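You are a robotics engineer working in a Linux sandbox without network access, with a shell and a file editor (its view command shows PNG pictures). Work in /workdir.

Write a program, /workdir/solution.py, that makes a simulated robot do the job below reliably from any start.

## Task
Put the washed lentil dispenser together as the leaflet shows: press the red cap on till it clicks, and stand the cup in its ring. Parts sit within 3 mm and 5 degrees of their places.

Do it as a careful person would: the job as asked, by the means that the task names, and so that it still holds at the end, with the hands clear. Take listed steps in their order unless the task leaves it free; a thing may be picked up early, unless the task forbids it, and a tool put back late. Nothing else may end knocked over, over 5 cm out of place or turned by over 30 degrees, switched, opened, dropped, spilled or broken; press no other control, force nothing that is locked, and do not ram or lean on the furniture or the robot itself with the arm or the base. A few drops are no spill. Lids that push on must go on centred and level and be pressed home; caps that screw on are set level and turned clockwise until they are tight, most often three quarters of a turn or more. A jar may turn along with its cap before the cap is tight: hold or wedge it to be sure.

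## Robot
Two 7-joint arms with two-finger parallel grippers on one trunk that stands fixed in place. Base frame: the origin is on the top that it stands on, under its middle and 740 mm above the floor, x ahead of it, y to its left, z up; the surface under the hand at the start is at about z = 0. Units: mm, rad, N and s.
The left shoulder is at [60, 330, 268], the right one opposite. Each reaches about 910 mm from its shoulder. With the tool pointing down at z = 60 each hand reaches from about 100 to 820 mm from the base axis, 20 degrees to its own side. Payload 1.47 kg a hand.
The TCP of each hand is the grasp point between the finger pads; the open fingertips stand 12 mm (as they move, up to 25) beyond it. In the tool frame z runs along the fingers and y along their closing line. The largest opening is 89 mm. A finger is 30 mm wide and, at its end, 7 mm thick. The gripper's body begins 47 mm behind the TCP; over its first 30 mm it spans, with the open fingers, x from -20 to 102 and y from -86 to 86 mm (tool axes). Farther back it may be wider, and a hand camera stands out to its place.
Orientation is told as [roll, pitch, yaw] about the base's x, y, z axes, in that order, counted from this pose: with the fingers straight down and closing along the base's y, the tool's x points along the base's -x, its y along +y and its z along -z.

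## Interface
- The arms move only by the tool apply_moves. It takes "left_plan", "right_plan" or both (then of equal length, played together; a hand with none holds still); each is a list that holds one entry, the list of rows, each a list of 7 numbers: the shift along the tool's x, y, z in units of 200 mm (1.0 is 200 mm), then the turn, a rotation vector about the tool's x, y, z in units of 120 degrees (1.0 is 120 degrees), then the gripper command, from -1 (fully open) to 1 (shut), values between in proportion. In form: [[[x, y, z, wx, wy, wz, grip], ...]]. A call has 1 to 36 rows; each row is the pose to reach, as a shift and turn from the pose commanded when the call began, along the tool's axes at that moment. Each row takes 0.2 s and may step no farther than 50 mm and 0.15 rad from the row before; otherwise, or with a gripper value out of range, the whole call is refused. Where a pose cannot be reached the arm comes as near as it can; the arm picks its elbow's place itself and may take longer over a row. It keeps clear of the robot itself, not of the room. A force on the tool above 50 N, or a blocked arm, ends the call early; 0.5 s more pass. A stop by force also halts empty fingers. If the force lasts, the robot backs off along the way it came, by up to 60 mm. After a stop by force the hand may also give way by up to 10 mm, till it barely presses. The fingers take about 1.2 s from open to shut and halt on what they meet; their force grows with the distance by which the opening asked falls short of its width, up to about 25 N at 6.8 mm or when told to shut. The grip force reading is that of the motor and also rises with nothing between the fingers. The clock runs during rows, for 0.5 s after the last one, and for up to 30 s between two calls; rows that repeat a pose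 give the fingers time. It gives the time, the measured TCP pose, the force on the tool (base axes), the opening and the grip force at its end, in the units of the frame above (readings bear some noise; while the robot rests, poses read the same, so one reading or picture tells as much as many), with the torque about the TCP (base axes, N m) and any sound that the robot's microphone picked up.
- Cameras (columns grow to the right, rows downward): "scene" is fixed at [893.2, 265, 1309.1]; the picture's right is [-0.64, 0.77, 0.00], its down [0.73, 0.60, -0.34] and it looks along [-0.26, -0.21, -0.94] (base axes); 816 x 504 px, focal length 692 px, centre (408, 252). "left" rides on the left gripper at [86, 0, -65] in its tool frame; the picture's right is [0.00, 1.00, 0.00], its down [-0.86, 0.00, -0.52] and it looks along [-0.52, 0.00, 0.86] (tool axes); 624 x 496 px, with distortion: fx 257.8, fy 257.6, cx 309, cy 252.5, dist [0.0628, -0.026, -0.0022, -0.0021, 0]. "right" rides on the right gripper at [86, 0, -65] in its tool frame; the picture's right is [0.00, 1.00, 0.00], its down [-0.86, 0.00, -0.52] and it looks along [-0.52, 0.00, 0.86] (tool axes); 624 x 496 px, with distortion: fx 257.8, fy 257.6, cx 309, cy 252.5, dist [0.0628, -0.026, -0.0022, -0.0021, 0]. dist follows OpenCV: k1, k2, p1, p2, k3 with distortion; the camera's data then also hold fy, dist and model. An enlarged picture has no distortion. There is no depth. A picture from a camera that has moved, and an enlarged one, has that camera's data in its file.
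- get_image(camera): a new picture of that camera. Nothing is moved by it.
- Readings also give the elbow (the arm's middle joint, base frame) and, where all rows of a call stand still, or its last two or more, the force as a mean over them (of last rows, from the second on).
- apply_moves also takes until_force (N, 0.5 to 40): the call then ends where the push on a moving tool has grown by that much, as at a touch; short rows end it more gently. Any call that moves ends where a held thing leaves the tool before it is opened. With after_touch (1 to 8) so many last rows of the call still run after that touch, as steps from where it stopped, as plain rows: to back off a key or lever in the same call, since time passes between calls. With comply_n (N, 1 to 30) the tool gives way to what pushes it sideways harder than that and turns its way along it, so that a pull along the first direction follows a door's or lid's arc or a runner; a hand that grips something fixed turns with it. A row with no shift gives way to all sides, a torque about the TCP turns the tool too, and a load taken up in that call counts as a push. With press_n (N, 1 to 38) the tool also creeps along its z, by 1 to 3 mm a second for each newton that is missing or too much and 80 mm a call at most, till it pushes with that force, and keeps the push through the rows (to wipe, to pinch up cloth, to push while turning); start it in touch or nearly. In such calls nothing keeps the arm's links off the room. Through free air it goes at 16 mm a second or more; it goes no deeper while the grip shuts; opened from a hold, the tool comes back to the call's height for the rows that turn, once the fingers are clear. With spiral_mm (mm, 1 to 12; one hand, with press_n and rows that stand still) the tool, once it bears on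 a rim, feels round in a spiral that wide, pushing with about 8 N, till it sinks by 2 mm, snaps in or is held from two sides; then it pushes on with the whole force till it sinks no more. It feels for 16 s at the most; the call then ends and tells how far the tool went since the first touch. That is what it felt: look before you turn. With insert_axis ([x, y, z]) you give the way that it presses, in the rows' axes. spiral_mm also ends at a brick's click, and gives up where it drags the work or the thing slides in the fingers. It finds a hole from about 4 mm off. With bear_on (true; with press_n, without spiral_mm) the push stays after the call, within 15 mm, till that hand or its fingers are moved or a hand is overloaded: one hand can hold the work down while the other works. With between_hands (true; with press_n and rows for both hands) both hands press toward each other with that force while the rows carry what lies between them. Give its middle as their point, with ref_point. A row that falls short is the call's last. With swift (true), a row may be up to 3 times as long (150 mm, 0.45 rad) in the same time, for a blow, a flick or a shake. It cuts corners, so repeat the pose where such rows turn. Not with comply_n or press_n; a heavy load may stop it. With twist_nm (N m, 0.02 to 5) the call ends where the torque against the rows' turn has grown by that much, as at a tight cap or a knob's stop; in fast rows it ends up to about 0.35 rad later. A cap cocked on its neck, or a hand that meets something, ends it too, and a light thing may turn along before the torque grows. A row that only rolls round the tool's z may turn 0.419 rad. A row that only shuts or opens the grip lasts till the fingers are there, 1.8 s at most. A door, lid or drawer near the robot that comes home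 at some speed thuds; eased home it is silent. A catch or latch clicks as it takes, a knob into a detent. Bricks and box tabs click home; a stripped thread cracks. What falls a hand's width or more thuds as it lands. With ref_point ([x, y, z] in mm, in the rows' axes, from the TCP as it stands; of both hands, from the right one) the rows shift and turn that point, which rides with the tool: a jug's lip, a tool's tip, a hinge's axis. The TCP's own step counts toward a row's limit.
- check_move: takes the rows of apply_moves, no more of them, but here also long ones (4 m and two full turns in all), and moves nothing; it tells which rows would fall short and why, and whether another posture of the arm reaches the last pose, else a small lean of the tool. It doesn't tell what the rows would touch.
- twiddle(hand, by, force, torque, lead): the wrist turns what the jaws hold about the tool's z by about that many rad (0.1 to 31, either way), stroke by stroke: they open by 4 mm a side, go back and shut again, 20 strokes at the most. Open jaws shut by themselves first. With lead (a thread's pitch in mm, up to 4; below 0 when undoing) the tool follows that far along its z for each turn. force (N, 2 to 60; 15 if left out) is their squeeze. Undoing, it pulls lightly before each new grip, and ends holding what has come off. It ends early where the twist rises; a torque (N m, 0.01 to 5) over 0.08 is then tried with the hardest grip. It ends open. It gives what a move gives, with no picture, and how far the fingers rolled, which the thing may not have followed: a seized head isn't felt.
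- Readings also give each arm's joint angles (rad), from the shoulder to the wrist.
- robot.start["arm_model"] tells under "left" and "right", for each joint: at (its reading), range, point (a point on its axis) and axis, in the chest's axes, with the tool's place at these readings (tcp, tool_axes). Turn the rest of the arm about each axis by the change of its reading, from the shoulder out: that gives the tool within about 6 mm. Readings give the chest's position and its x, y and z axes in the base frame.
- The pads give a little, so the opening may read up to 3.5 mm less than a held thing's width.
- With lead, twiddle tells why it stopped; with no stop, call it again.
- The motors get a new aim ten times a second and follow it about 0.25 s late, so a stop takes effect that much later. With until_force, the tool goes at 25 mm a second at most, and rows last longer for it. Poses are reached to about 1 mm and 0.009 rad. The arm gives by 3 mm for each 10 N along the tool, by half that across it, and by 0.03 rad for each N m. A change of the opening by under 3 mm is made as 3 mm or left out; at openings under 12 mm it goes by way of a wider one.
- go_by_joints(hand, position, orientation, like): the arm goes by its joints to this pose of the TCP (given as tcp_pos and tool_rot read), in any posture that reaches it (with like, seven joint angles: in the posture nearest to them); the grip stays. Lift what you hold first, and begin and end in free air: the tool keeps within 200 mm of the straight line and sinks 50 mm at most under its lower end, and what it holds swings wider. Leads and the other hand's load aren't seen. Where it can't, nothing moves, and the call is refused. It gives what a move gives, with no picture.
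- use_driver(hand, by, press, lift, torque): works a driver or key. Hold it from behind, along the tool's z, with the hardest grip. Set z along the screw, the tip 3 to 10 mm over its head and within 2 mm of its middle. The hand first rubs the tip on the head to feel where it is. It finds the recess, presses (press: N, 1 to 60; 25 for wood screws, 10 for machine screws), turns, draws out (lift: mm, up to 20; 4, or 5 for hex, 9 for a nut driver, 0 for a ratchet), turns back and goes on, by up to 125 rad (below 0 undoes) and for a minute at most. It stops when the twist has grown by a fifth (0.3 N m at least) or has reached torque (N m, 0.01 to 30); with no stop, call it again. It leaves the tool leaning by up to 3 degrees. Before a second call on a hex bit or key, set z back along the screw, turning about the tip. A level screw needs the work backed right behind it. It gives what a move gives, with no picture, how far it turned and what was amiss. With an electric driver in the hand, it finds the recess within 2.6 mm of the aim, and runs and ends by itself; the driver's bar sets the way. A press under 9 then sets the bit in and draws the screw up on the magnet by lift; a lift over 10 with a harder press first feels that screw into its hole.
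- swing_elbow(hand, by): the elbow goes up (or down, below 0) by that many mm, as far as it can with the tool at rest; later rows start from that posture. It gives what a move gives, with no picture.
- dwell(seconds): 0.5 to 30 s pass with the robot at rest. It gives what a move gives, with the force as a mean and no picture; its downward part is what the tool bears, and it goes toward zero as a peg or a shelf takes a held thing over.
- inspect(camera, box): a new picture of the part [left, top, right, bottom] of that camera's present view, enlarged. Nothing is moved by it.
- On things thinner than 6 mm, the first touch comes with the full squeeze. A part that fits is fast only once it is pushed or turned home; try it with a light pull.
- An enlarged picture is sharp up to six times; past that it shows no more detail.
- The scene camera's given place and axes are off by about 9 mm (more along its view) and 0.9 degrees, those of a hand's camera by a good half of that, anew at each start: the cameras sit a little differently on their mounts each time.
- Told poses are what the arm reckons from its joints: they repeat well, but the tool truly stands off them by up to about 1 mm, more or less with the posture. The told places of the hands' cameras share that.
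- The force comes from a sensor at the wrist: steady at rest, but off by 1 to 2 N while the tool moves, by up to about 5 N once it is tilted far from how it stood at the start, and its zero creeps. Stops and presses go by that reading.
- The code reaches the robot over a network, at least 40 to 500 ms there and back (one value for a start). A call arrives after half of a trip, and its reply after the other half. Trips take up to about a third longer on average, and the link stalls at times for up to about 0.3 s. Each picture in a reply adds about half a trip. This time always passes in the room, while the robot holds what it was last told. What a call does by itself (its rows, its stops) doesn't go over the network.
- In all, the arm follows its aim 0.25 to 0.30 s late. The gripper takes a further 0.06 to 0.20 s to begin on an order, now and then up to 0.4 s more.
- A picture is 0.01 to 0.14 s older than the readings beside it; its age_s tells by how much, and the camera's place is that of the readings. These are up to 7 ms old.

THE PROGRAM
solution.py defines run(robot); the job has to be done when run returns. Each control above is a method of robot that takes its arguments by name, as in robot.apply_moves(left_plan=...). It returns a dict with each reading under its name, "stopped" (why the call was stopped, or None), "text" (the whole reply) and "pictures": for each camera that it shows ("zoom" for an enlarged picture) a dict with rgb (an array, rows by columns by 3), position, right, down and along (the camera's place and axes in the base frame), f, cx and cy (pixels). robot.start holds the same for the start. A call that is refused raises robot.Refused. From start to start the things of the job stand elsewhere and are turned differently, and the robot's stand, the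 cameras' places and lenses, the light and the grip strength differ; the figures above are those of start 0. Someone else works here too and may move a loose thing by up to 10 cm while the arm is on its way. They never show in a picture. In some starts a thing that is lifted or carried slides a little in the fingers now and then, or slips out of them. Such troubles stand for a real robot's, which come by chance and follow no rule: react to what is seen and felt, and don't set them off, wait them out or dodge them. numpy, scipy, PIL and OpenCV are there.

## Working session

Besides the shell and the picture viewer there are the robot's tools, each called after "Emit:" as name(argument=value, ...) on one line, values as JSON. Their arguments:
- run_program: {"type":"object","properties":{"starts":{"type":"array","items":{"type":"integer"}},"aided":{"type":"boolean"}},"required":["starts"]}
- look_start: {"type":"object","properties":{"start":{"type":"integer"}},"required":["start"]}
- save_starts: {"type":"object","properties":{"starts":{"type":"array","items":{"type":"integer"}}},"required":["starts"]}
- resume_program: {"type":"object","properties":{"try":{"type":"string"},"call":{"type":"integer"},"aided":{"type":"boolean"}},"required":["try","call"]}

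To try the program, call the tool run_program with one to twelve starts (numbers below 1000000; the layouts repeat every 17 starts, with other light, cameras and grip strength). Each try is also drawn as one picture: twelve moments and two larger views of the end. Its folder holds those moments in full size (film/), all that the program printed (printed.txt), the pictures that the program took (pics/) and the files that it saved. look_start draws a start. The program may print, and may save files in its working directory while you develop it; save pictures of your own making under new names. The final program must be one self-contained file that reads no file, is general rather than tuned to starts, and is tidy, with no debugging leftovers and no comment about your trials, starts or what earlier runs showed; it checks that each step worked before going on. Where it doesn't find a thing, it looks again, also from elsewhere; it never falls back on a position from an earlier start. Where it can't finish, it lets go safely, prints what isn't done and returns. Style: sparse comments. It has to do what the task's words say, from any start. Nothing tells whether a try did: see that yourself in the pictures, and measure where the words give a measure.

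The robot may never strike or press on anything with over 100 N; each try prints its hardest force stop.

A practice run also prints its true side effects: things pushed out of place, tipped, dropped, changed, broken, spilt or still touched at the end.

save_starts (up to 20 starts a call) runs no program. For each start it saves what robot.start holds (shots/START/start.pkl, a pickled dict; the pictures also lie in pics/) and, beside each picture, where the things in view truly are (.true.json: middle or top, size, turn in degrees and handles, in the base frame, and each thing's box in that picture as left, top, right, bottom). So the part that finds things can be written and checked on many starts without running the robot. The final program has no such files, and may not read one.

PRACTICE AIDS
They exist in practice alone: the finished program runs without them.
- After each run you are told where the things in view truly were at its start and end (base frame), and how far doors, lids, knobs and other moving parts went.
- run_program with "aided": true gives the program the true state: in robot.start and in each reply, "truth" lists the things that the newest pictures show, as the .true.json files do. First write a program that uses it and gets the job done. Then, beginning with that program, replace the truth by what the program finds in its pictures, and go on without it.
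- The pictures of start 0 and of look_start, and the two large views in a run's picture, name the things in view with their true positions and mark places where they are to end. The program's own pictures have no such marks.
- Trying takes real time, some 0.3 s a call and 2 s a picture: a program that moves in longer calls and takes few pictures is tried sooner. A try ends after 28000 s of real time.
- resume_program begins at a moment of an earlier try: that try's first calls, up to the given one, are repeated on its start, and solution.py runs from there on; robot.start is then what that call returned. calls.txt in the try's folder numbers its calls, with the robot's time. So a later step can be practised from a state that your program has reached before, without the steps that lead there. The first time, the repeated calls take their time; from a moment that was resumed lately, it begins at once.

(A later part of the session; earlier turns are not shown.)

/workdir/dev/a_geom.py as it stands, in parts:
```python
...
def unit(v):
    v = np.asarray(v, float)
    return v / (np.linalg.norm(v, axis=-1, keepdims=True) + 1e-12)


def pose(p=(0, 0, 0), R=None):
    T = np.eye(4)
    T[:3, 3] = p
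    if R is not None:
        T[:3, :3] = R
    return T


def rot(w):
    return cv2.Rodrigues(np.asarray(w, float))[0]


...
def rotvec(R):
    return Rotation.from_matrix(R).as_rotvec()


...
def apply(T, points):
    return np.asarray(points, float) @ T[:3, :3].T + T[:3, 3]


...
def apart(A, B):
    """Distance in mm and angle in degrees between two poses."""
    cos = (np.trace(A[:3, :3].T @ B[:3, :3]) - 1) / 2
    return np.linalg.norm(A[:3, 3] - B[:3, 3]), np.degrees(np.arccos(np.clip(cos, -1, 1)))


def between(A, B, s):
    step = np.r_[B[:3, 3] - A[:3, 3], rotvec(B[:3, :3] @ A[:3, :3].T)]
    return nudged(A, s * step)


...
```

View /workdir/view/m.png

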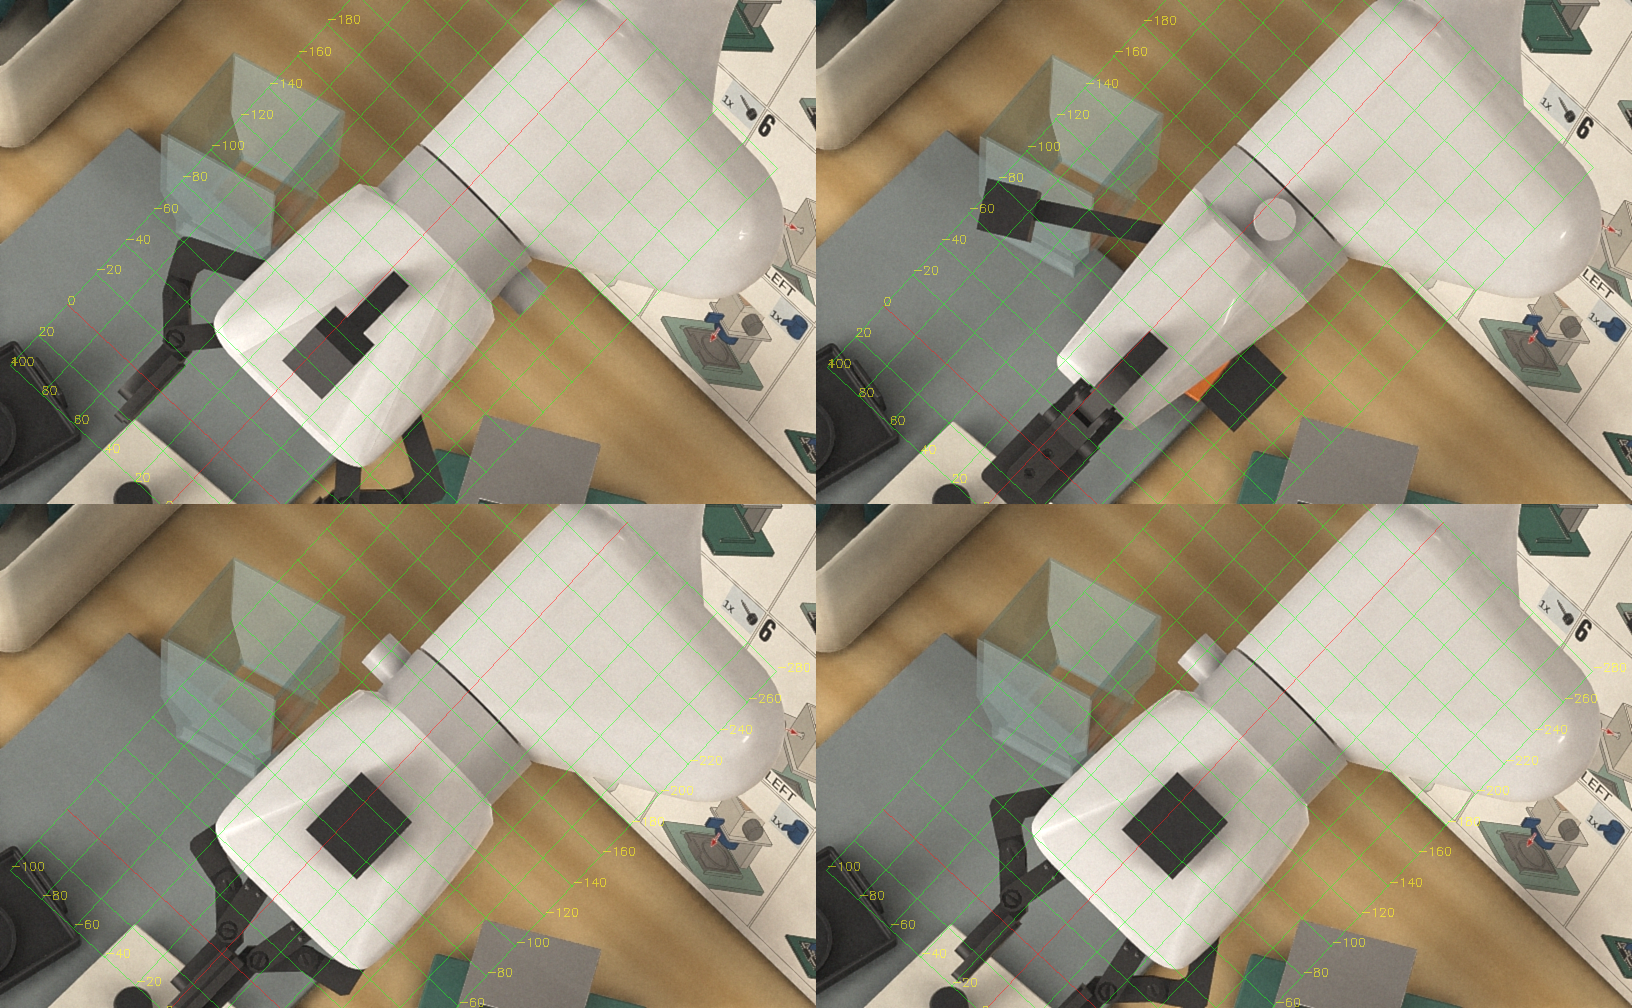

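View /workdir/view/m2.png

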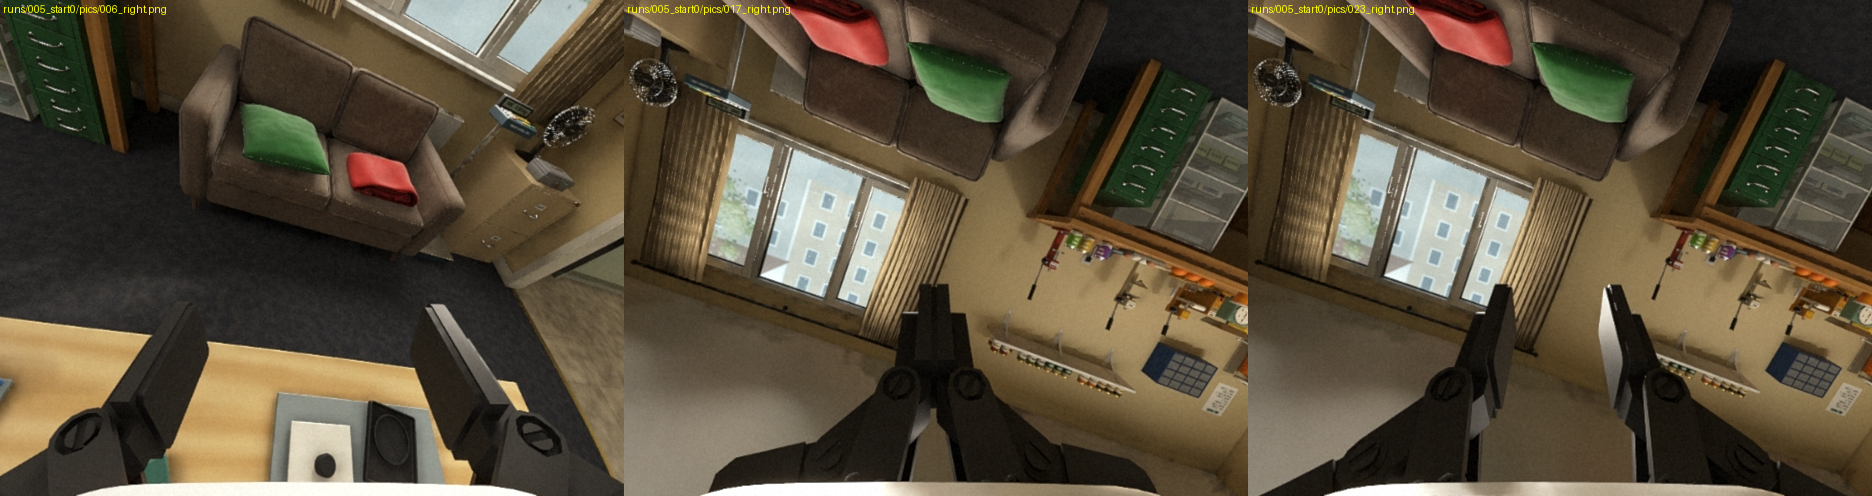

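```bash
cd /workdir/dev
cat > t_kin.py <<'E'
import pickle
from a_geom import *
np.set_printoptions(suppress=True,precision=2,linewidth=150)
for st in (0,5,9):
  s=pickle.load(open(f'../shots/{st}/start.pkl','rb'));print(s['chest position'],s['chest axes'])
  for n in('left','right'):
    m=s['arm_model'][n];T=np.eye(4);P=[];A=[]
    for k in range(7):
        p,a=np.array(m['point'][k]),unit(m['axis'][k]);P.append(apply(T,p));A.append(T[:3,:3]@a)
        T=T@pose(p)@pose(R=rot(-a*m['at'][k]))@pose(-p)
    if st==0: print(n);print(np.c_[P,A])
    print((T@pose(m['tcp'],np.array(m['tool_axes']).T))[:3].ravel())
s=pickle.load(open(f'../shots/0/start.pkl','rb'));m=s['arm_model']['right']
def fk(q):
    T=pose([0,0,268]);J=[]
    for k in range(7):
        p,a=np.array(m['point'][k]),unit(m['axis'][k]);J.append((apply(T,p),T[:3,:3]@a))
        T=T@pose(p)@pose(R=rot(a*(q[k]-m['at'][k])))@pose(-p)
    T=T@pose(m['tcp'],np.array(m['tool_axes']).T)
    return T,np.array([np.r_[np.cross(a,T[:3,3]-p),a*200] for p,a in J]).T
J=pickle.load(open('../runs/005_start0/J.pkl','rb'))
for (q0,p0,R0),(q1,p1,R1) in zip(J,J[1:]):
    q=np.array(q0);A,B=pose(p0,R0),pose(p1,R1)
    for t in np.linspace(0,1,40):
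        G=between(A,B,t)
        for _ in range(2):
            T,Jm=fk(q);q=q+np.linalg.pinv(Jm)@np.r_[G[:3,3]-T[:3,3],200*rotvec(G[:3,:3]@T[:3,:3].T)]
    print(np.array(q1),q-q1,apart(fk(q1)[0],B))
E
python3 t_kin.py; cd ..; cat dev/x_base.py > solution.py; cat >> solution.py <<'E'
def run(robot):
    r=robot.go_by_joints(hand='right',position=[600,-350,250],orientation=[0,0,2.6],like=[0,0.3,0,1.5,0,1.2,0.5]);print(r['right_joint angles'],r['clock'])
E
```

```text
[0.1, -0.0, 267.9] [[1.0, 0.0004, 0.0], [-0.0004, 1.0, 0.0], [0.0, 0.0, 1.0]]
left
[[ 60.   330.     0.     0.     0.    -1.  ]
 [ 60.   330.     0.    -0.     1.     0.  ]
 [ 60.   330.   293.    -0.     0.    -1.  ]
 [112.48 330.04 293.01   0.     1.     0.  ]
 [ 34.96 330.   635.5   -0.    -0.    -1.  ]
 [ 34.96 330.   635.5   -0.     1.     0.  ]
 [-41.07 330.02 732.49   0.    -0.    -1.  ]]
[ -1.    -0.    -0.   -41.03   0.    -1.     0.   330.05  -0.     0.     1.   882.29]
right
[[  60.   -330.      0.      0.      0.      1.  ]
 [  60.   -330.      0.     -0.      1.      0.  ]
 [  59.99 -330.03  293.04   -0.      0.      1.  ]
 [ 112.46 -330.01  293.07   -0.      1.     -0.  ]
 [  35.   -330.07  635.64    0.     -0.      1.  ]
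 [  35.   -330.07  635.64   -0.      1.      0.  ]
 [ -41.04 -330.02  732.66   -0.     -0.      1.  ]]
[  -1.      0.     -0.    -41.1    -0.     -1.     -0.   -330.05   -0.     -0.      1.    882.46]
[-0.1, -0.0, 268.1] [[1.0, 0.0, 0.0], [0.0, 1.0, 0.0], [0.0, 0.0, 1.0]]
[ -1.     0.    -0.   -40.82  -0.    -1.     0.   329.88  -0.     0.     1.   882.38]
[  -1.      0.     -0.    -41.07   -0.     -1.      0.   -329.88   -0.      0.      1.    882.39]
[0.0, 0.0, 267.9] [[1.0, 0.0004, 0.0], [-0.0004, 1.0, 0.0], [0.0, 0.0, 1.0]]
[ -1.     0.    -0.   -40.98  -0.    -1.    -0.   329.92  -0.    -0.     1.   882.28]
[  -1.     -0.     -0.    -41.1     0.     -1.     -0.   -329.92   -0.     -0.      1.    882.38]
[ 0.05 -0.47  0.03  2.28  0.02  1.33  0.07] [ 0. -0.  0. -0.  0. -0. -0.] (np.float64(0.6670351536438129), np.float64(0.16663827373169585))
[ 0.05 -0.47  0.03  2.28  0.02  1.33  0.07] [ 0. -0.  0. -0.  0. -0. -0.] (np.float64(0.6670351536438129), np.float64(0.16663827373169585))
[ 0.04  0.1   0.03  2.01 -0.    1.03  0.06] [ 0. -0. -0.  0.  0. -0.  0.] (np.float64(0.36616932195807134), np.float64(0.10150673923070949))
[ 0.34  0.35  0.21  1.68 -0.08  1.13  0.57] [ 0. -0. -0.  0.  0. -0. -0.] (np.float64(1.161924891286769), np.float64(0.19730997812335363))
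[ 0.52  0.34  0.    1.69 -0.01  1.11  2.1 ] [-0.  0.  0.  0. -0.  0.  0.] (np.float64(0.4716174763128305), np.float64(0.06583181180636853))
[ 0.3  -0.47 -0.17  2.27 -0.08  1.33  1.73] [ 0.02 -0.   -0.02  0.   -0.01  0.    0.01] (np.float64(0.8249225338386518), np.float64(0.10217447397289539))
[ 0.6  -0.52 -0.41  2.28 -0.2   1.35  0.28] [ 0.01 -0.   -0.01 -0.   -0.01  0.    0.01] (np.float64(0.5678260614079271), np.float64(0.1451518524836074))
[ 1.32 -0.86 -0.85  2.24 -0.6   1.56  0.68] [-0.71  0.34  0.43  0.04  0.4  -0.21 -0.4 ] (np.float64(0.24722752799730516), np.float64(0.09064443332906538))
[ 1.31 -0.86 -0.84  2.24 -0.6   1.56  0.68] [ 0. -0.  0. -0. -0.  0.  0.] (np.float64(0.6005305013892945), np.float64(0.11241610354760931))
[ 1.31 -0.86 -0.84  2.24 -0.6   1.56  0.68] [-0. -0.  0.  0. -0.  0.  0.] (np.float64(0.6005305013892945), np.float64(0.11241610354760931))
[ 1.91 -0.66 -1.6   1.96 -0.7   1.25  0.56] [ 0.    0.01 -0.   -0.    0.01 -0.   -0.  ] (np.float64(0.4105700972272725), np.float64(0.08707329068793407))
[ 2.72 -0.71 -1.89  1.65 -0.7   1.31  0.96] [-0.   -0.01  0.01 -0.   -0.01  0.01  0.  ] (np.float64(0.5944078230363519), np.float64(0.0185777908461727))
[ 2.85 -0.55 -2.13  1.66 -0.49  1.21  2.41] [ 0.02  0.02 -0.03  0.    0.02 -0.01 -0.01] (np.float64(0.5710336999287823), np.float64(0.05092182679294262))
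[ 2.43  0.61 -2.52  2.27  0.34  1.4   1.32] [-0.01  0.01  0.01  0.    0.01  0.   -0.01] (np.float64(0.42985787746938137), np.float64(0.17811425582515134))
[ 2.52  0.57 -2.59  2.27  0.3   1.38 -0.2 ] [ 0.26 -0.07 -0.2   0.01 -0.12 -0.03  0.12] (np.float64(0.6635244075174624), np.float64(0.11194280894420579))
```

Emit:
run_program(starts=[7])

```text
start 7: the program ran to its end; ended at 4 s after 1 calls; force stops 0; side effects: none; picture: runs/006_start7/film.png
truly, at the start (base frame, mm): dispenser stand middle [512.0, -74.0, 52.0], turned -143.0 degrees; drip tray middle [579.0, -462.0, 20.0], turned -94.0 degrees; wheel housing middle [445.0, 130.0, 49.0], turned 91.0 degrees; paddle wheel middle [445.0, 230.0, 39.0], turned 1.0 degrees; knob axle middle [529.0, 209.0, 28.0], turned 92.0 degrees; lentil hopper middle [445.0, -417.0, 55.0], turned 7.0 degrees; stone sieve middle [402.0, -270.0, 19.0], turned -46.0 degrees; hopper lid middle [619.0, -335.0, 24.0], turned 100.0 degrees; portion cup middle [669.0, 366.0, 22.0], turned 168.0 degrees; axle cap middle [574.0, 123.0, 20.0], turned -179.0 degrees; dispenser leaflet middle [203.0, -44.0, 133.0], turned 90.0 degrees; wheel board middle [514.0, 211.0, 20.0], turned 91.0 degrees; hopper board middle [543.0, -366.0, 5.0], turned 89.0 degrees
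truly, at the end (base frame, mm): dispenser stand middle [512.0, -74.0, 52.0], turned -143.0 degrees; drip tray middle [579.0, -462.0, 20.0], turned -94.0 degrees; wheel housing middle [445.0, 130.0, 49.0], turned 91.0 degrees; paddle wheel middle [445.0, 230.0, 39.0], turned 1.0 degrees; knob axle middle [529.0, 209.0, 28.0], turned 92.0 degrees; lentil hopper middle [445.0, -417.0, 55.0], turned 7.0 degrees; stone sieve middle [402.0, -270.0, 19.0], turned -46.0 degrees; hopper lid middle [619.0, -335.0, 24.0], turned 100.0 degrees; portion cup middle [669.0, 366.0, 22.0], turned 168.0 degrees; axle cap middle [574.0, 123.0, 20.0], turned -179.0 degrees; hopper board middle [543.0, -366.0, 5.0], turned 89.0 degrees; wheel board middle [514.0, 211.0, 20.0], turned 91.0 degrees; dispenser leaflet middle [203.0, -44.0, 133.0], turned 90.0 degrees
[-0.009, 0.227, -0.031, 1.696, 0.007, 1.22, 0.497] 4.1
```

```bash
cd /workdir; ls; ls dev runs; cat dev/a_geom.py
```

```text
dev
pics
runs
shots
solution.py
start0
view
dev:
a_geom.py
mont.py
t_cal0.py
t_dims.py
t_fit1.py
t_grip.py
t_kin.py
t_shape.py
x_base.py

runs:
002_start1
003_start0
004_start0
005_start0
006_start7
import itertools

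import cv2
import numpy as np
from scipy.spatial import ConvexHull
from scipy.spatial.transform import Rotation

X, Y, Z = np.eye(3)
DOWN = np.diag([-1.0, 1.0, -1.0])
rad = np.radians


def unit(v):
    v = np.asarray(v, float)
    return v / (np.linalg.norm(v, axis=-1, keepdims=True) + 1e-12)


def pose(p=(0, 0, 0), R=None):
    T = np.eye(4)
    T[:3, 3] = p
    if R is not None:
        T[:3, :3] = R
    return T


def rot(w):
    return cv2.Rodrigues(np.asarray(w, float))[0]


def turn(axis, degrees):
    return pose(R=rot(unit(axis) * rad(degrees)))


def rotvec(R):
    return Rotation.from_matrix(R).as_rotvec()


def inv(T):
    return pose(-T[:3, :3].T @ T[:3, 3], T[:3, :3].T)


def apply(T, points):
    return np.asarray(points, float) @ T[:3, :3].T + T[:3, 3]


def shifted(T, by):
    return pose(by) @ T


def nudged(T, step):
    """T after a shift and a turn about its own origin, both along the base axes."""
    return pose(T[:3, 3] + step[:3], rot(step[3:]) @ T[:3, :3])


def apart(A, B):
    """Distance in mm and angle in degrees between two poses."""
    cos = (np.trace(A[:3, :3].T @ B[:3, :3]) - 1) / 2
    return np.linalg.norm(A[:3, 3] - B[:3, 3]), np.degrees(np.arccos(np.clip(cos, -1, 1)))


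def between(A, B, s):
    step = np.r_[B[:3, 3] - A[:3, 3], rotvec(B[:3, :3] @ A[:3, :3].T)]
    return nudged(A, s * step)


def heading(v):
    return np.degrees(np.arctan2(v[1], v[0]))


def tilt(T):
    return np.degrees(np.arccos(np.clip(T[2, 2], -1, 1)))
```

```bash
cd /workdir; cat dev/t_shape.py; cat dev/t_dims.py; cat dev/t_kin.py; cat dev/x_base.py
```

```text
from t_dims import *
class Shape:
    def __init__(s): s.P=[];s.D=[];s.r=[];s.solids=[];s.k=0
    def line(s,a,b,r=0,n=14):
        a,b=np.array(a,float),np.array(b,float)
        for t in (np.arange(n)+1)/(n+1): s.P.append(a+(b-a)*t);s.D.append(unit(b-a));s.r.append(r)
    def loop(s,c,n=14):
        for i in range(len(c)): s.line(c[i-1],c[i],n=n)
    def ring(s,c,ax,r,n=40):
        u=unit(np.cross(ax,[.3,.5,.8]));v=np.cross(ax,u)
        for a in np.arange(n)*2*np.pi/n: s.P.append(np.array(c)+r*(u*np.cos(a)+v*np.sin(a)));s.D.append(v*np.cos(a)-u*np.sin(a));s.r.append(0)
    def solid(s,v): s.solids.append(np.unique(np.round(ConvexHull(np.array(v,float)).equations,4),axis=0))
    def cyl(s,a,b,r,solid=True,n=10):
        s.line(a,b,r,n);s.line(a,b,-r,n)
        ax=unit(np.subtract(b,a));u=unit(np.cross(ax,[.3,.5,.8]));v=np.cross(ax,u)
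        if solid: s.solid([np.array(c)+r*(u*np.cos(t)+v*np.sin(t)) for c in(a,b) for t in np.arange(20)*np.pi/10])
    def prism(s,A,B,top=True,bot=True,side=True,solid=True,n=14):
        if top:s.loop(B,n)
        if bot:s.loop(A,n)
        if side:
            for a,b in zip(A,B): s.line(a,b,n=max(3,n//2))
        if solid: s.solid(list(A)+list(B))
    def box(s,x0,x1,y0,y1,z0,z1,**k): s.prism(rect(x0,x1,y0,y1,z0),rect(x0,x1,y0,y1,z1),**k)
    def hide(s,*a): s.box(*a,top=False,bot=False,side=False)
    def walls(s,a,b,c,d,z0,z1):
        s.hide(-a,-c,-b,b,z0,z1);s.hide(c,a,-b,b,z0,z1);s.hide(-a,a,-b,-d,z0,z1);s.hide(-a,a,d,b,z0,z1)
    def at(s,eye):
        P,D,r=np.array(s.P),np.array(s.D),np.array(s.r)[:,None]
        v=eye-P;v=v-D*(v*D).sum(1,keepdims=True);d=np.linalg.norm(v,axis=1,keepdims=True);v/=d
        k=np.minimum(np.abs(r)/d,0.99)
        return P+r*np.cross(D,v)*np.sqrt(1-k*k)+np.abs(r)*k*v,D
    def vis(s,P,eye):
        ok=np.ones(len(P),bool)
        for e in s.solids:
            a=P@e[:,:3].T+e[:,3]+0.25;b=(eye-P)@e[:,:3].T
            t=-a/np.where(np.abs(b)<1e-9,1e-9,b)
            lo=np.where(b<0,t,0).max(1);hi=np.where(b>=0,t,1).min(1)
            ok&=~(np.maximum(lo,0)<hi)
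        return ok
def rect(x0,x1,y0,y1,z): return [(x0,y0,z),(x1,y0,z),(x1,y1,z),(x0,y1,z)]
def sq(a,b,z): return rect(-a,a,-b,b,z)
def measure(v,P,D,K):
    uv=v.proj(P);t=unit(v.proj(P+D*0.1)-uv);n=t[:,::-1]*[1,-1]
    o=np.arange(-K-1,K+1.1,0.5)
    G=0
    for w in(-4,-2,0,2,4):
        m=(uv[:,None]+n[:,None]*o[None,:,None]+t[:,None]*w).astype(np.float32)
        G=G+cv2.remap(v.img,m[...,0],m[...,1],cv2.INTER_LINEAR,borderMode=cv2.BORDER_REPLICATE)/5
    g=np.linalg.norm(G[:,2:]-G[:,:-2],axis=2);o=o[1:-1]
    pk=(g[:,1:-1]>=g[:,2:])&(g[:,1:-1]>g[:,:-2]);sc=pk*g[:,1:-1]/(g[:,1:-1]+0.05)*np.exp(-(o[1:-1]/K)**2)
    i=sc.argmax(1)+1;r=np.arange(len(P));a,b,c=g[r,i-1],g[r,i],g[r,i+1]
    off=o[i]+0.25*(a-c)/np.minimum(a-2*b+c,-1e-9)
    h,w=v.img.shape[:2]
    ok=(sc.max(1)>0)&(b>0.008)&(uv[:,0]>3)&(uv[:,1]>3)&(uv[:,0]<w-3)&(uv[:,1]<h-3)
    return uv+n*np.clip(off,-K-1,K+1)[:,None],n,ok*np.sqrt(b/(b+0.03))
def fitall(parts,cam0,Ks=(10,8,6,4,3,3,2,2),freecam=True,free=True):
    """parts: dicts with build, par, fixed, T, views"""
    cam=np.array(cam0,float)
    VS=[v for p in parts for v in p['views']]
    for v in VS: v.d=np.zeros(6)
    def setcam(c,views):
        for v in views: v.T=v.T0@pose(c[:3],rot(rad(c[3:])))@pose(v.d[:3],rot(rad(v.d[3:])))
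    for it,K in enumerate(Ks):
        N=6+sum(6+len(p['par']) for p in parts)+6*len(VS);H=np.eye(N)*1e-3;g=np.zeros(N);i0=6+6*len(VS)
        pw=np.tile(1/np.array([.5,.5,.5,.1,.1,.1])**2,len(VS))*3;ii=np.arange(6,i0);H[ii,ii]+=pw;g[ii]+=pw*np.concatenate([v.d for v in VS])
        for p in parts:
            setcam(cam,p['views']);keys=list(p['par']);S=p['build'](**p['par']);M=[]
            for v in p['views']:
                eye=apply(inv(p['T']),v.T[:3,3]);P,D=S.at(eye);q,n,w=measure(v,apply(p['T'],P),D@p['T'][:3,:3].T,K);M.append((q,n,w*S.vis(P,eye)))
            def res(S,T,c):
                setcam(c,p['views'])
                return np.concatenate([((v.proj(apply(T,S.at(apply(inv(T),v.T[:3,3]))[0]))-q)*n).sum(1) for v,(q,n,w) in zip(p['views'],M)])
            r=res(S,p['T'],cam);w=np.concatenate([m[2] for m in M])**2/(1+(r/(K/3))**2)
            J=np.zeros((len(r),N));e=0.01
            for k in range(6):
                d=np.eye(6)[k]*e
                if freecam and it>1: J[:,k]=(res(S,p['T'],cam+d)-r)/e
                if k not in p.get('lock',()): J[:,i0+k]=(res(S,nudged(p['T'],d*[1,1,1,.02,.02,.02]),cam)-r)/e
            for v in p['views']:
                for k in range(6):
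                    v.d[k]+=e;J[:,6+6*VS.index(v)+k]=(res(S,p['T'],cam)-r)/e;v.d[k]-=e
            for k,n in enumerate(keys):
                if free and it>1 and n not in p.get('fixed',()): J[:,i0+6+k]=(res(p['build'](**{**p['par'],n:p['par'][n]+e}),p['T'],cam)-r)/e;H[i0+6+k,i0+6+k]+=1
            H+=J.T@(J*w[:,None]);g+=J.T@(w*r);p['i0']=i0;i0+=6+len(keys);p['rms']=np.sqrt((w*r*r).sum()/w.sum())
        x=-np.linalg.solve(H,g);cam+=x[:6]
        for k,v in enumerate(VS): v.d+=x[6+6*k:12+6*k]
        for p in parts:
            i=p['i0'];p['T']=nudged(p['T'],x[i:i+6]*[1,1,1,.02,.02,.02])
            for k,n in enumerate(p['par']): p['par'][n]+=x[i+6+k]
    for p in parts:
        setcam(cam,p['views']);T=p['T']
        print(p['build'].__name__,'rms %.2f'%p['rms'],np.round(T[:3,3],1),'yaw %.1f tilt %.1f'%(heading(T[:3,0]),tilt(T)),{k:round(float(v),1) for k,v in p['par'].items()})
    print('view offs',np.round(np.std([v.d for v in VS],axis=0),2))
    print('cam',np.round(cam,2).tolist());return cam
def draw(parts,out,cols=3,scale=1):
    ims=[]
    for p in parts:
        S=p['build'](**p['par'])
        for v in p['views']:
            im=cv2.imread(v.name);eye=apply(inv(p['T']),v.T[:3,3]);P,D=S.at(eye);ok=S.vis(P,eye)
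            for u in v.proj(apply(p['T'],P[ok])): cv2.circle(im,tuple(int(q) for q in u*8),8,(255,0,255),-1,cv2.LINE_AA,3)
            ims.append(cv2.resize(im,None,fx=scale,fy=scale,interpolation=cv2.INTER_AREA))
    while len(ims)%cols: ims.append(ims[0]*0)
    cv2.imwrite(out,np.vstack([np.hstack(ims[i:i+cols]) for i in range(0,len(ims),cols)]))
def stand(bx,by,zb,sx,s0,s1,zs,ts,hx,h0,h1,cx,c0,c1,ri,ro,r0,r1,zr,rt,rc):
    s=Shape();s.box(-bx,bx,-by,by,0,zb,side=False)
    s.box(-sx,sx,s0,s1,zs-ts,zs,solid=False);s.box(-hx,hx,h0,h1,zs-ts,zs,solid=False)
    for b in((-sx,-hx,s0,s1),(hx,sx,s0,s1),(-sx,sx,s0,h0),(-sx,sx,h1,s1)): s.hide(*b,zs-ts,zs)
    s.box(-cx,cx,c0,c1,zb,zs-ts,top=False)
    for k in(-1,1):
        c=[(k*ro,r0),(k*ro,r1+rt),(k*ri,r1+rt),(k*ri,r0+rc)]
        s.solid([(*q,z) for q in c for z in(zb,zr)])
        for z in(zb,zr):
            s.line((*c[0],z),(*c[1],z));s.line((*c[0],z),(*c[3],z),n=5);s.line((k*ri,r1,z),(*c[3],z))
    for z in(zb,zr): s.line((-ro,r1+rt,z),(ro,r1+rt,z));s.line((-ri,r1,z),(ri,r1,z))
    s.hide(-ro,ro,r1,r1+rt,zb,zr)
    return s
def housing(a,b,w,z0,h,zh,rh,sa,sb,sz,sc):
    s=Shape();s.box(-a,a,-b,b,z0,h,solid=False);s.loop(sq(a-w,b-w,h));s.walls(a,b,a-w,b-w,z0,h)
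    for k in(-1,1): s.ring((k*a,0,zh),X,rh,16)
    s.prism(sq(sa,sb,sz),sq(sa,sb,z0),top=False);s.prism(sq(sa-sc,sb-sc,0),sq(sa,sb,sz),top=False)
    return s
def wheel(R,w,t,r,l,q):
    s=Shape();s.cyl((-l,0,0),(l,0,0),r)
    for k in(-1,1):
        s.ring((k*l,0,0),X,r,20);s.loop([(k*l,-q,-q),(k*l,q,-q),(k*l,q,q),(k*l,-q,q)],4)
        s.box(-w,w,-t,t,min(k*r,k*R),max(k*r,k*R),top=k>0,bot=k<0,n=8);s.box(-w,w,min(k*r,k*R),max(k*r,k*R),-t,t,n=8)
    return s
def axle(R,k1,ch,cr,cl,q,x1,x2,pr,x3):
    s=Shape();s.cyl((ch,0,0),(k1-ch,0,0),R)
    s.ring((0,0,0),X,R-ch);s.ring((k1,0,0),X,R-ch);s.ring((ch,0,0),X,R);s.ring((k1-ch,0,0),X,R)
    s.solid([(x,(R-ch)*np.cos(t),(R-ch)*np.sin(t)) for x in(0,k1) for t in np.arange(20)*np.pi/10])
    s.cyl((-cl,0,0),(0,0,0),cr,n=3);s.ring((-cl,0,0),X,cr,12)
    f=lambda x,q:[(x,-q,-q),(x,q,-q),(x,q,q),(x,-q,q)]
    s.prism(f(-cl,q),f(x1,q),bot=False,top=False,n=30);s.loop(f(x1,q),4);s.loop(f(x2,pr),3);s.cyl((x2,0,0),(x3+2,0,0),pr);s.ring((x3,0,0),X,pr-1,10)
    return s
def cap(R,l,ch,rh):
    s=Shape();s.cyl((-l+ch,0,0),(0,0,0),R);s.ring((0,0,0),X,R);s.ring((0,0,0),X,rh,20);s.ring((-l+ch,0,0),X,R);s.ring((-l,0,0),X,R-ch)
    s.solid([(x,(R-ch)*np.cos(t),(R-ch)*np.sin(t)) for x in(0,-l) for t in np.arange(20)*np.pi/10]);return s
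def tray(a,y0,y1,h,yr,ro,ri,zr,tx,t0,t1,tz,tb):
    s=Shape();s.box(-a,a,y0,y1,0,h,solid=False,side=False)
    s.hide(-a,-a+2,y0,y1,0,h);s.hide(a-2,a,y0,y1,0,h);s.hide(-a,a,y0,y0+2,0,h);s.hide(-a,a,y1-2,y1,0,h);s.hide(-a,a,y0,y1,0,2)
    s.ring((0,yr,zr),Z,ro);s.ring((0,yr,zr),Z,ri);s.box(-tx,tx,t0,t1,tb,tz,n=8);return s
def lid(a,z0,z1,r,h,ch):
    s=Shape();s.box(-a,a,-a,a,z0,z1,side=False);s.cyl((0,0,z1),(0,0,h-ch),r);s.ring((0,0,z1),Z,r);s.ring((0,0,h-ch),Z,r);s.ring((0,0,h),Z,r-ch);return s
def sieve(a,t,h,i,o):
    s=Shape();s.box(-a,a,-a,a,h-t,h,solid=False,side=False);s.loop(sq(i,i,h));s.walls(a,a,i,i,h-t,h);s.walls(o,o,i,i,0,h);s.box(-o,o,-o,o,0,h-t,top=False,solid=False);return s
def cup(R,ri,h,L,t,z0,z1):
    s=Shape();s.cyl((0,0,0),(0,0,h),R);s.ring((0,0,h),Z,R);s.ring((0,0,h),Z,ri);s.ring((0,0,0),Z,R);s.box(-t,t,-L,-R,z0,z1);return s
def hopper(a,w,h,z2,z1,na,nb,ia,ib):
    s=Shape();s.loop(sq(a,a,h));s.loop(sq(a-w,a-w,h));s.prism(sq(a,a,z2),sq(a,a,h),top=False,solid=False)
    s.prism(sq(na,nb,z1),sq(a,a,z2),top=False,solid=False);s.loop(sq(ia,ib,0));return s
import sys,json,glob
sys.path.insert(0,'/workdir/dev')
from a_geom import *
from PIL import Image
class V:
    def __init__(s,f):
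        j=json.load(open(f[:-4]+'.json'));s.name=f
        s.img=cv2.GaussianBlur(np.sqrt(np.array(Image.open(f).convert('RGB'),np.float32)/255),(0,0),0.8)
        R=np.array([j['right'],j['down'],j['along']]).T;u,_,v=np.linalg.svd(R)
        s.T0=pose(j['position'],u@v);s.f=j['f'];s.fy=j.get('fy',j['f']);s.c=np.array([j['cx'],j['cy']]);s.T=s.T0
    def proj(s,P):
        q=apply(inv(s.T),P);return q[:,:2]/q[:,2:]*[s.f,s.fy]+s.c
    def ray(s,u,v): return s.T[:3,3],unit(s.T[:3,:3]@np.array([(u-s.c[0])/s.f,(v-s.c[1])/s.fy,1]))
def tri(*obs):
    A=np.zeros((3,3));b=np.zeros(3)
    for v,x,y in obs:
        o,d=v.ray(x,y);M=np.eye(3)-np.outer(d,d);A+=M;b+=M@o
    return np.linalg.solve(A,b)
def L(run,n): return V(f'/workdir/runs/{run}/pics/{n:03d}_zoom.png')
import pickle
from a_geom import *
np.set_printoptions(suppress=True,precision=2,linewidth=150)
for st in (0,5,9):
  s=pickle.load(open(f'../shots/{st}/start.pkl','rb'));print(s['chest position'],s['chest axes'])
  for n in('left','right'):
    m=s['arm_model'][n];T=np.eye(4);P=[];A=[]
    for k in range(7):
        p,a=np.array(m['point'][k]),unit(m['axis'][k]);P.append(apply(T,p));A.append(T[:3,:3]@a)
        T=T@pose(p)@pose(R=rot(-a*m['at'][k]))@pose(-p)
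    if st==0: print(n);print(np.c_[P,A])
    print((T@pose(m['tcp'],np.array(m['tool_axes']).T))[:3].ravel())
s=pickle.load(open(f'../shots/0/start.pkl','rb'));m=s['arm_model']['right']
def fk(q):
    T=pose([0,0,268]);J=[]
    for k in range(7):
        p,a=np.array(m['point'][k]),unit(m['axis'][k]);J.append((apply(T,p),T[:3,:3]@a))
        T=T@pose(p)@pose(R=rot(a*(q[k]-m['at'][k])))@pose(-p)
    T=T@pose(m['tcp'],np.array(m['tool_axes']).T)
    return T,np.array([np.r_[np.cross(a,T[:3,3]-p),a*200] for p,a in J]).T
J=pickle.load(open('../runs/005_start0/J.pkl','rb'))
for (q0,p0,R0),(q1,p1,R1) in zip(J,J[1:]):
    q=np.array(q0);A,B=pose(p0,R0),pose(p1,R1)
    for t in np.linspace(0,1,40):
        G=between(A,B,t)
        for _ in range(2):
            T,Jm=fk(q);q=q+np.linalg.pinv(Jm)@np.r_[G[:3,3]-T[:3,3],200*rotvec(G[:3,:3]@T[:3,:3].T)]
    print(np.array(q1),q-q1,apart(fk(q1)[0],B))
import numpy as np, time
from scipy.spatial.transform import Rotation as Rot
R0=np.diag([-1.,1,-1])
def rz(a): return Rot.from_euler('z',a).as_matrix()
def ry(a): return Rot.from_euler('y',a).as_matrix()
def rx(a): return Rot.from_euler('x',a).as_matrix()
D=np.radians
class Arm:
    def __init__(s,robot,name):
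        s.r=robot;s.n=name;s.read(robot.start);s.g=1-2*robot.start[name+'_finger_gap']/88.8;s.g=max(-1,s.g)
    def read(s,r):
        s.last=r
        s.p=np.array(r[s.n+'_tcp_pos'],float);s.R=Rot.from_euler('xyz',r[s.n+'_tool_rot']).as_matrix()@R0
    def rows(s,p,R,g,step=40,ang=0.12):
        d=s.R.T@(p-s.p);w=Rot.from_matrix(s.R.T@R).as_rotvec()
        n=int(max(1,np.ceil(np.linalg.norm(d)/step),np.ceil(np.linalg.norm(w)/ang)))
        return [[*(d*k/n/200),*(w*k/n/(2*np.pi/3)),g] for k in range(1,n+1)]
    def go(s,p,R=None,g=None,step=40,hold=0,**kw):
        R=s.R if R is None else R; s.g=s.g if g is None else g
        p=np.array(p,float)
        while True:
            rows=s.rows(p,R,s.g,step); rows+=[rows[-1]]*hold
            r=getattr(s.r,'apply_moves')(**{s.n+'_plan':[[list(map(float,q)) for q in rows[:36]]]},**kw);s.read(r)
            if len(rows)<=36 or r['stopped']: return r
    def look(s,t,az,el,dist,size=None,name=None):
        # camera looks at t from azimuth az (direction camera->target), el below horizontal
        R=rz(D(az))@ry(D(el-58.9))@R0
        al=R@np.array([-0.517,0,0.856])
        p=np.array(t)-al*dist-R@np.array([86,0,-65.])
        r=s.go(p,R)
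        if np.linalg.norm(s.p-p)>3: print('short',s.p,p,r['stopped'])
        if size: return s.zoom(t,size)
    def zoom(s,t,size):
        c=s.p+s.R@np.array([86,0,-65.]);v=s.R.T@(np.array(t)-c)
        x,y,z=v[1],v@np.array([-0.856,0,-0.517]),v@np.array([-0.517,0,0.856])
        u,w=309+257.8*x/z,252.5+257.8*y/z;h=257.8*size/2/z
        return s.r.inspect(camera=s.n,box=[float(q) for q in(u-h*1.258,w-h,u+h*1.258,w+h)])
```

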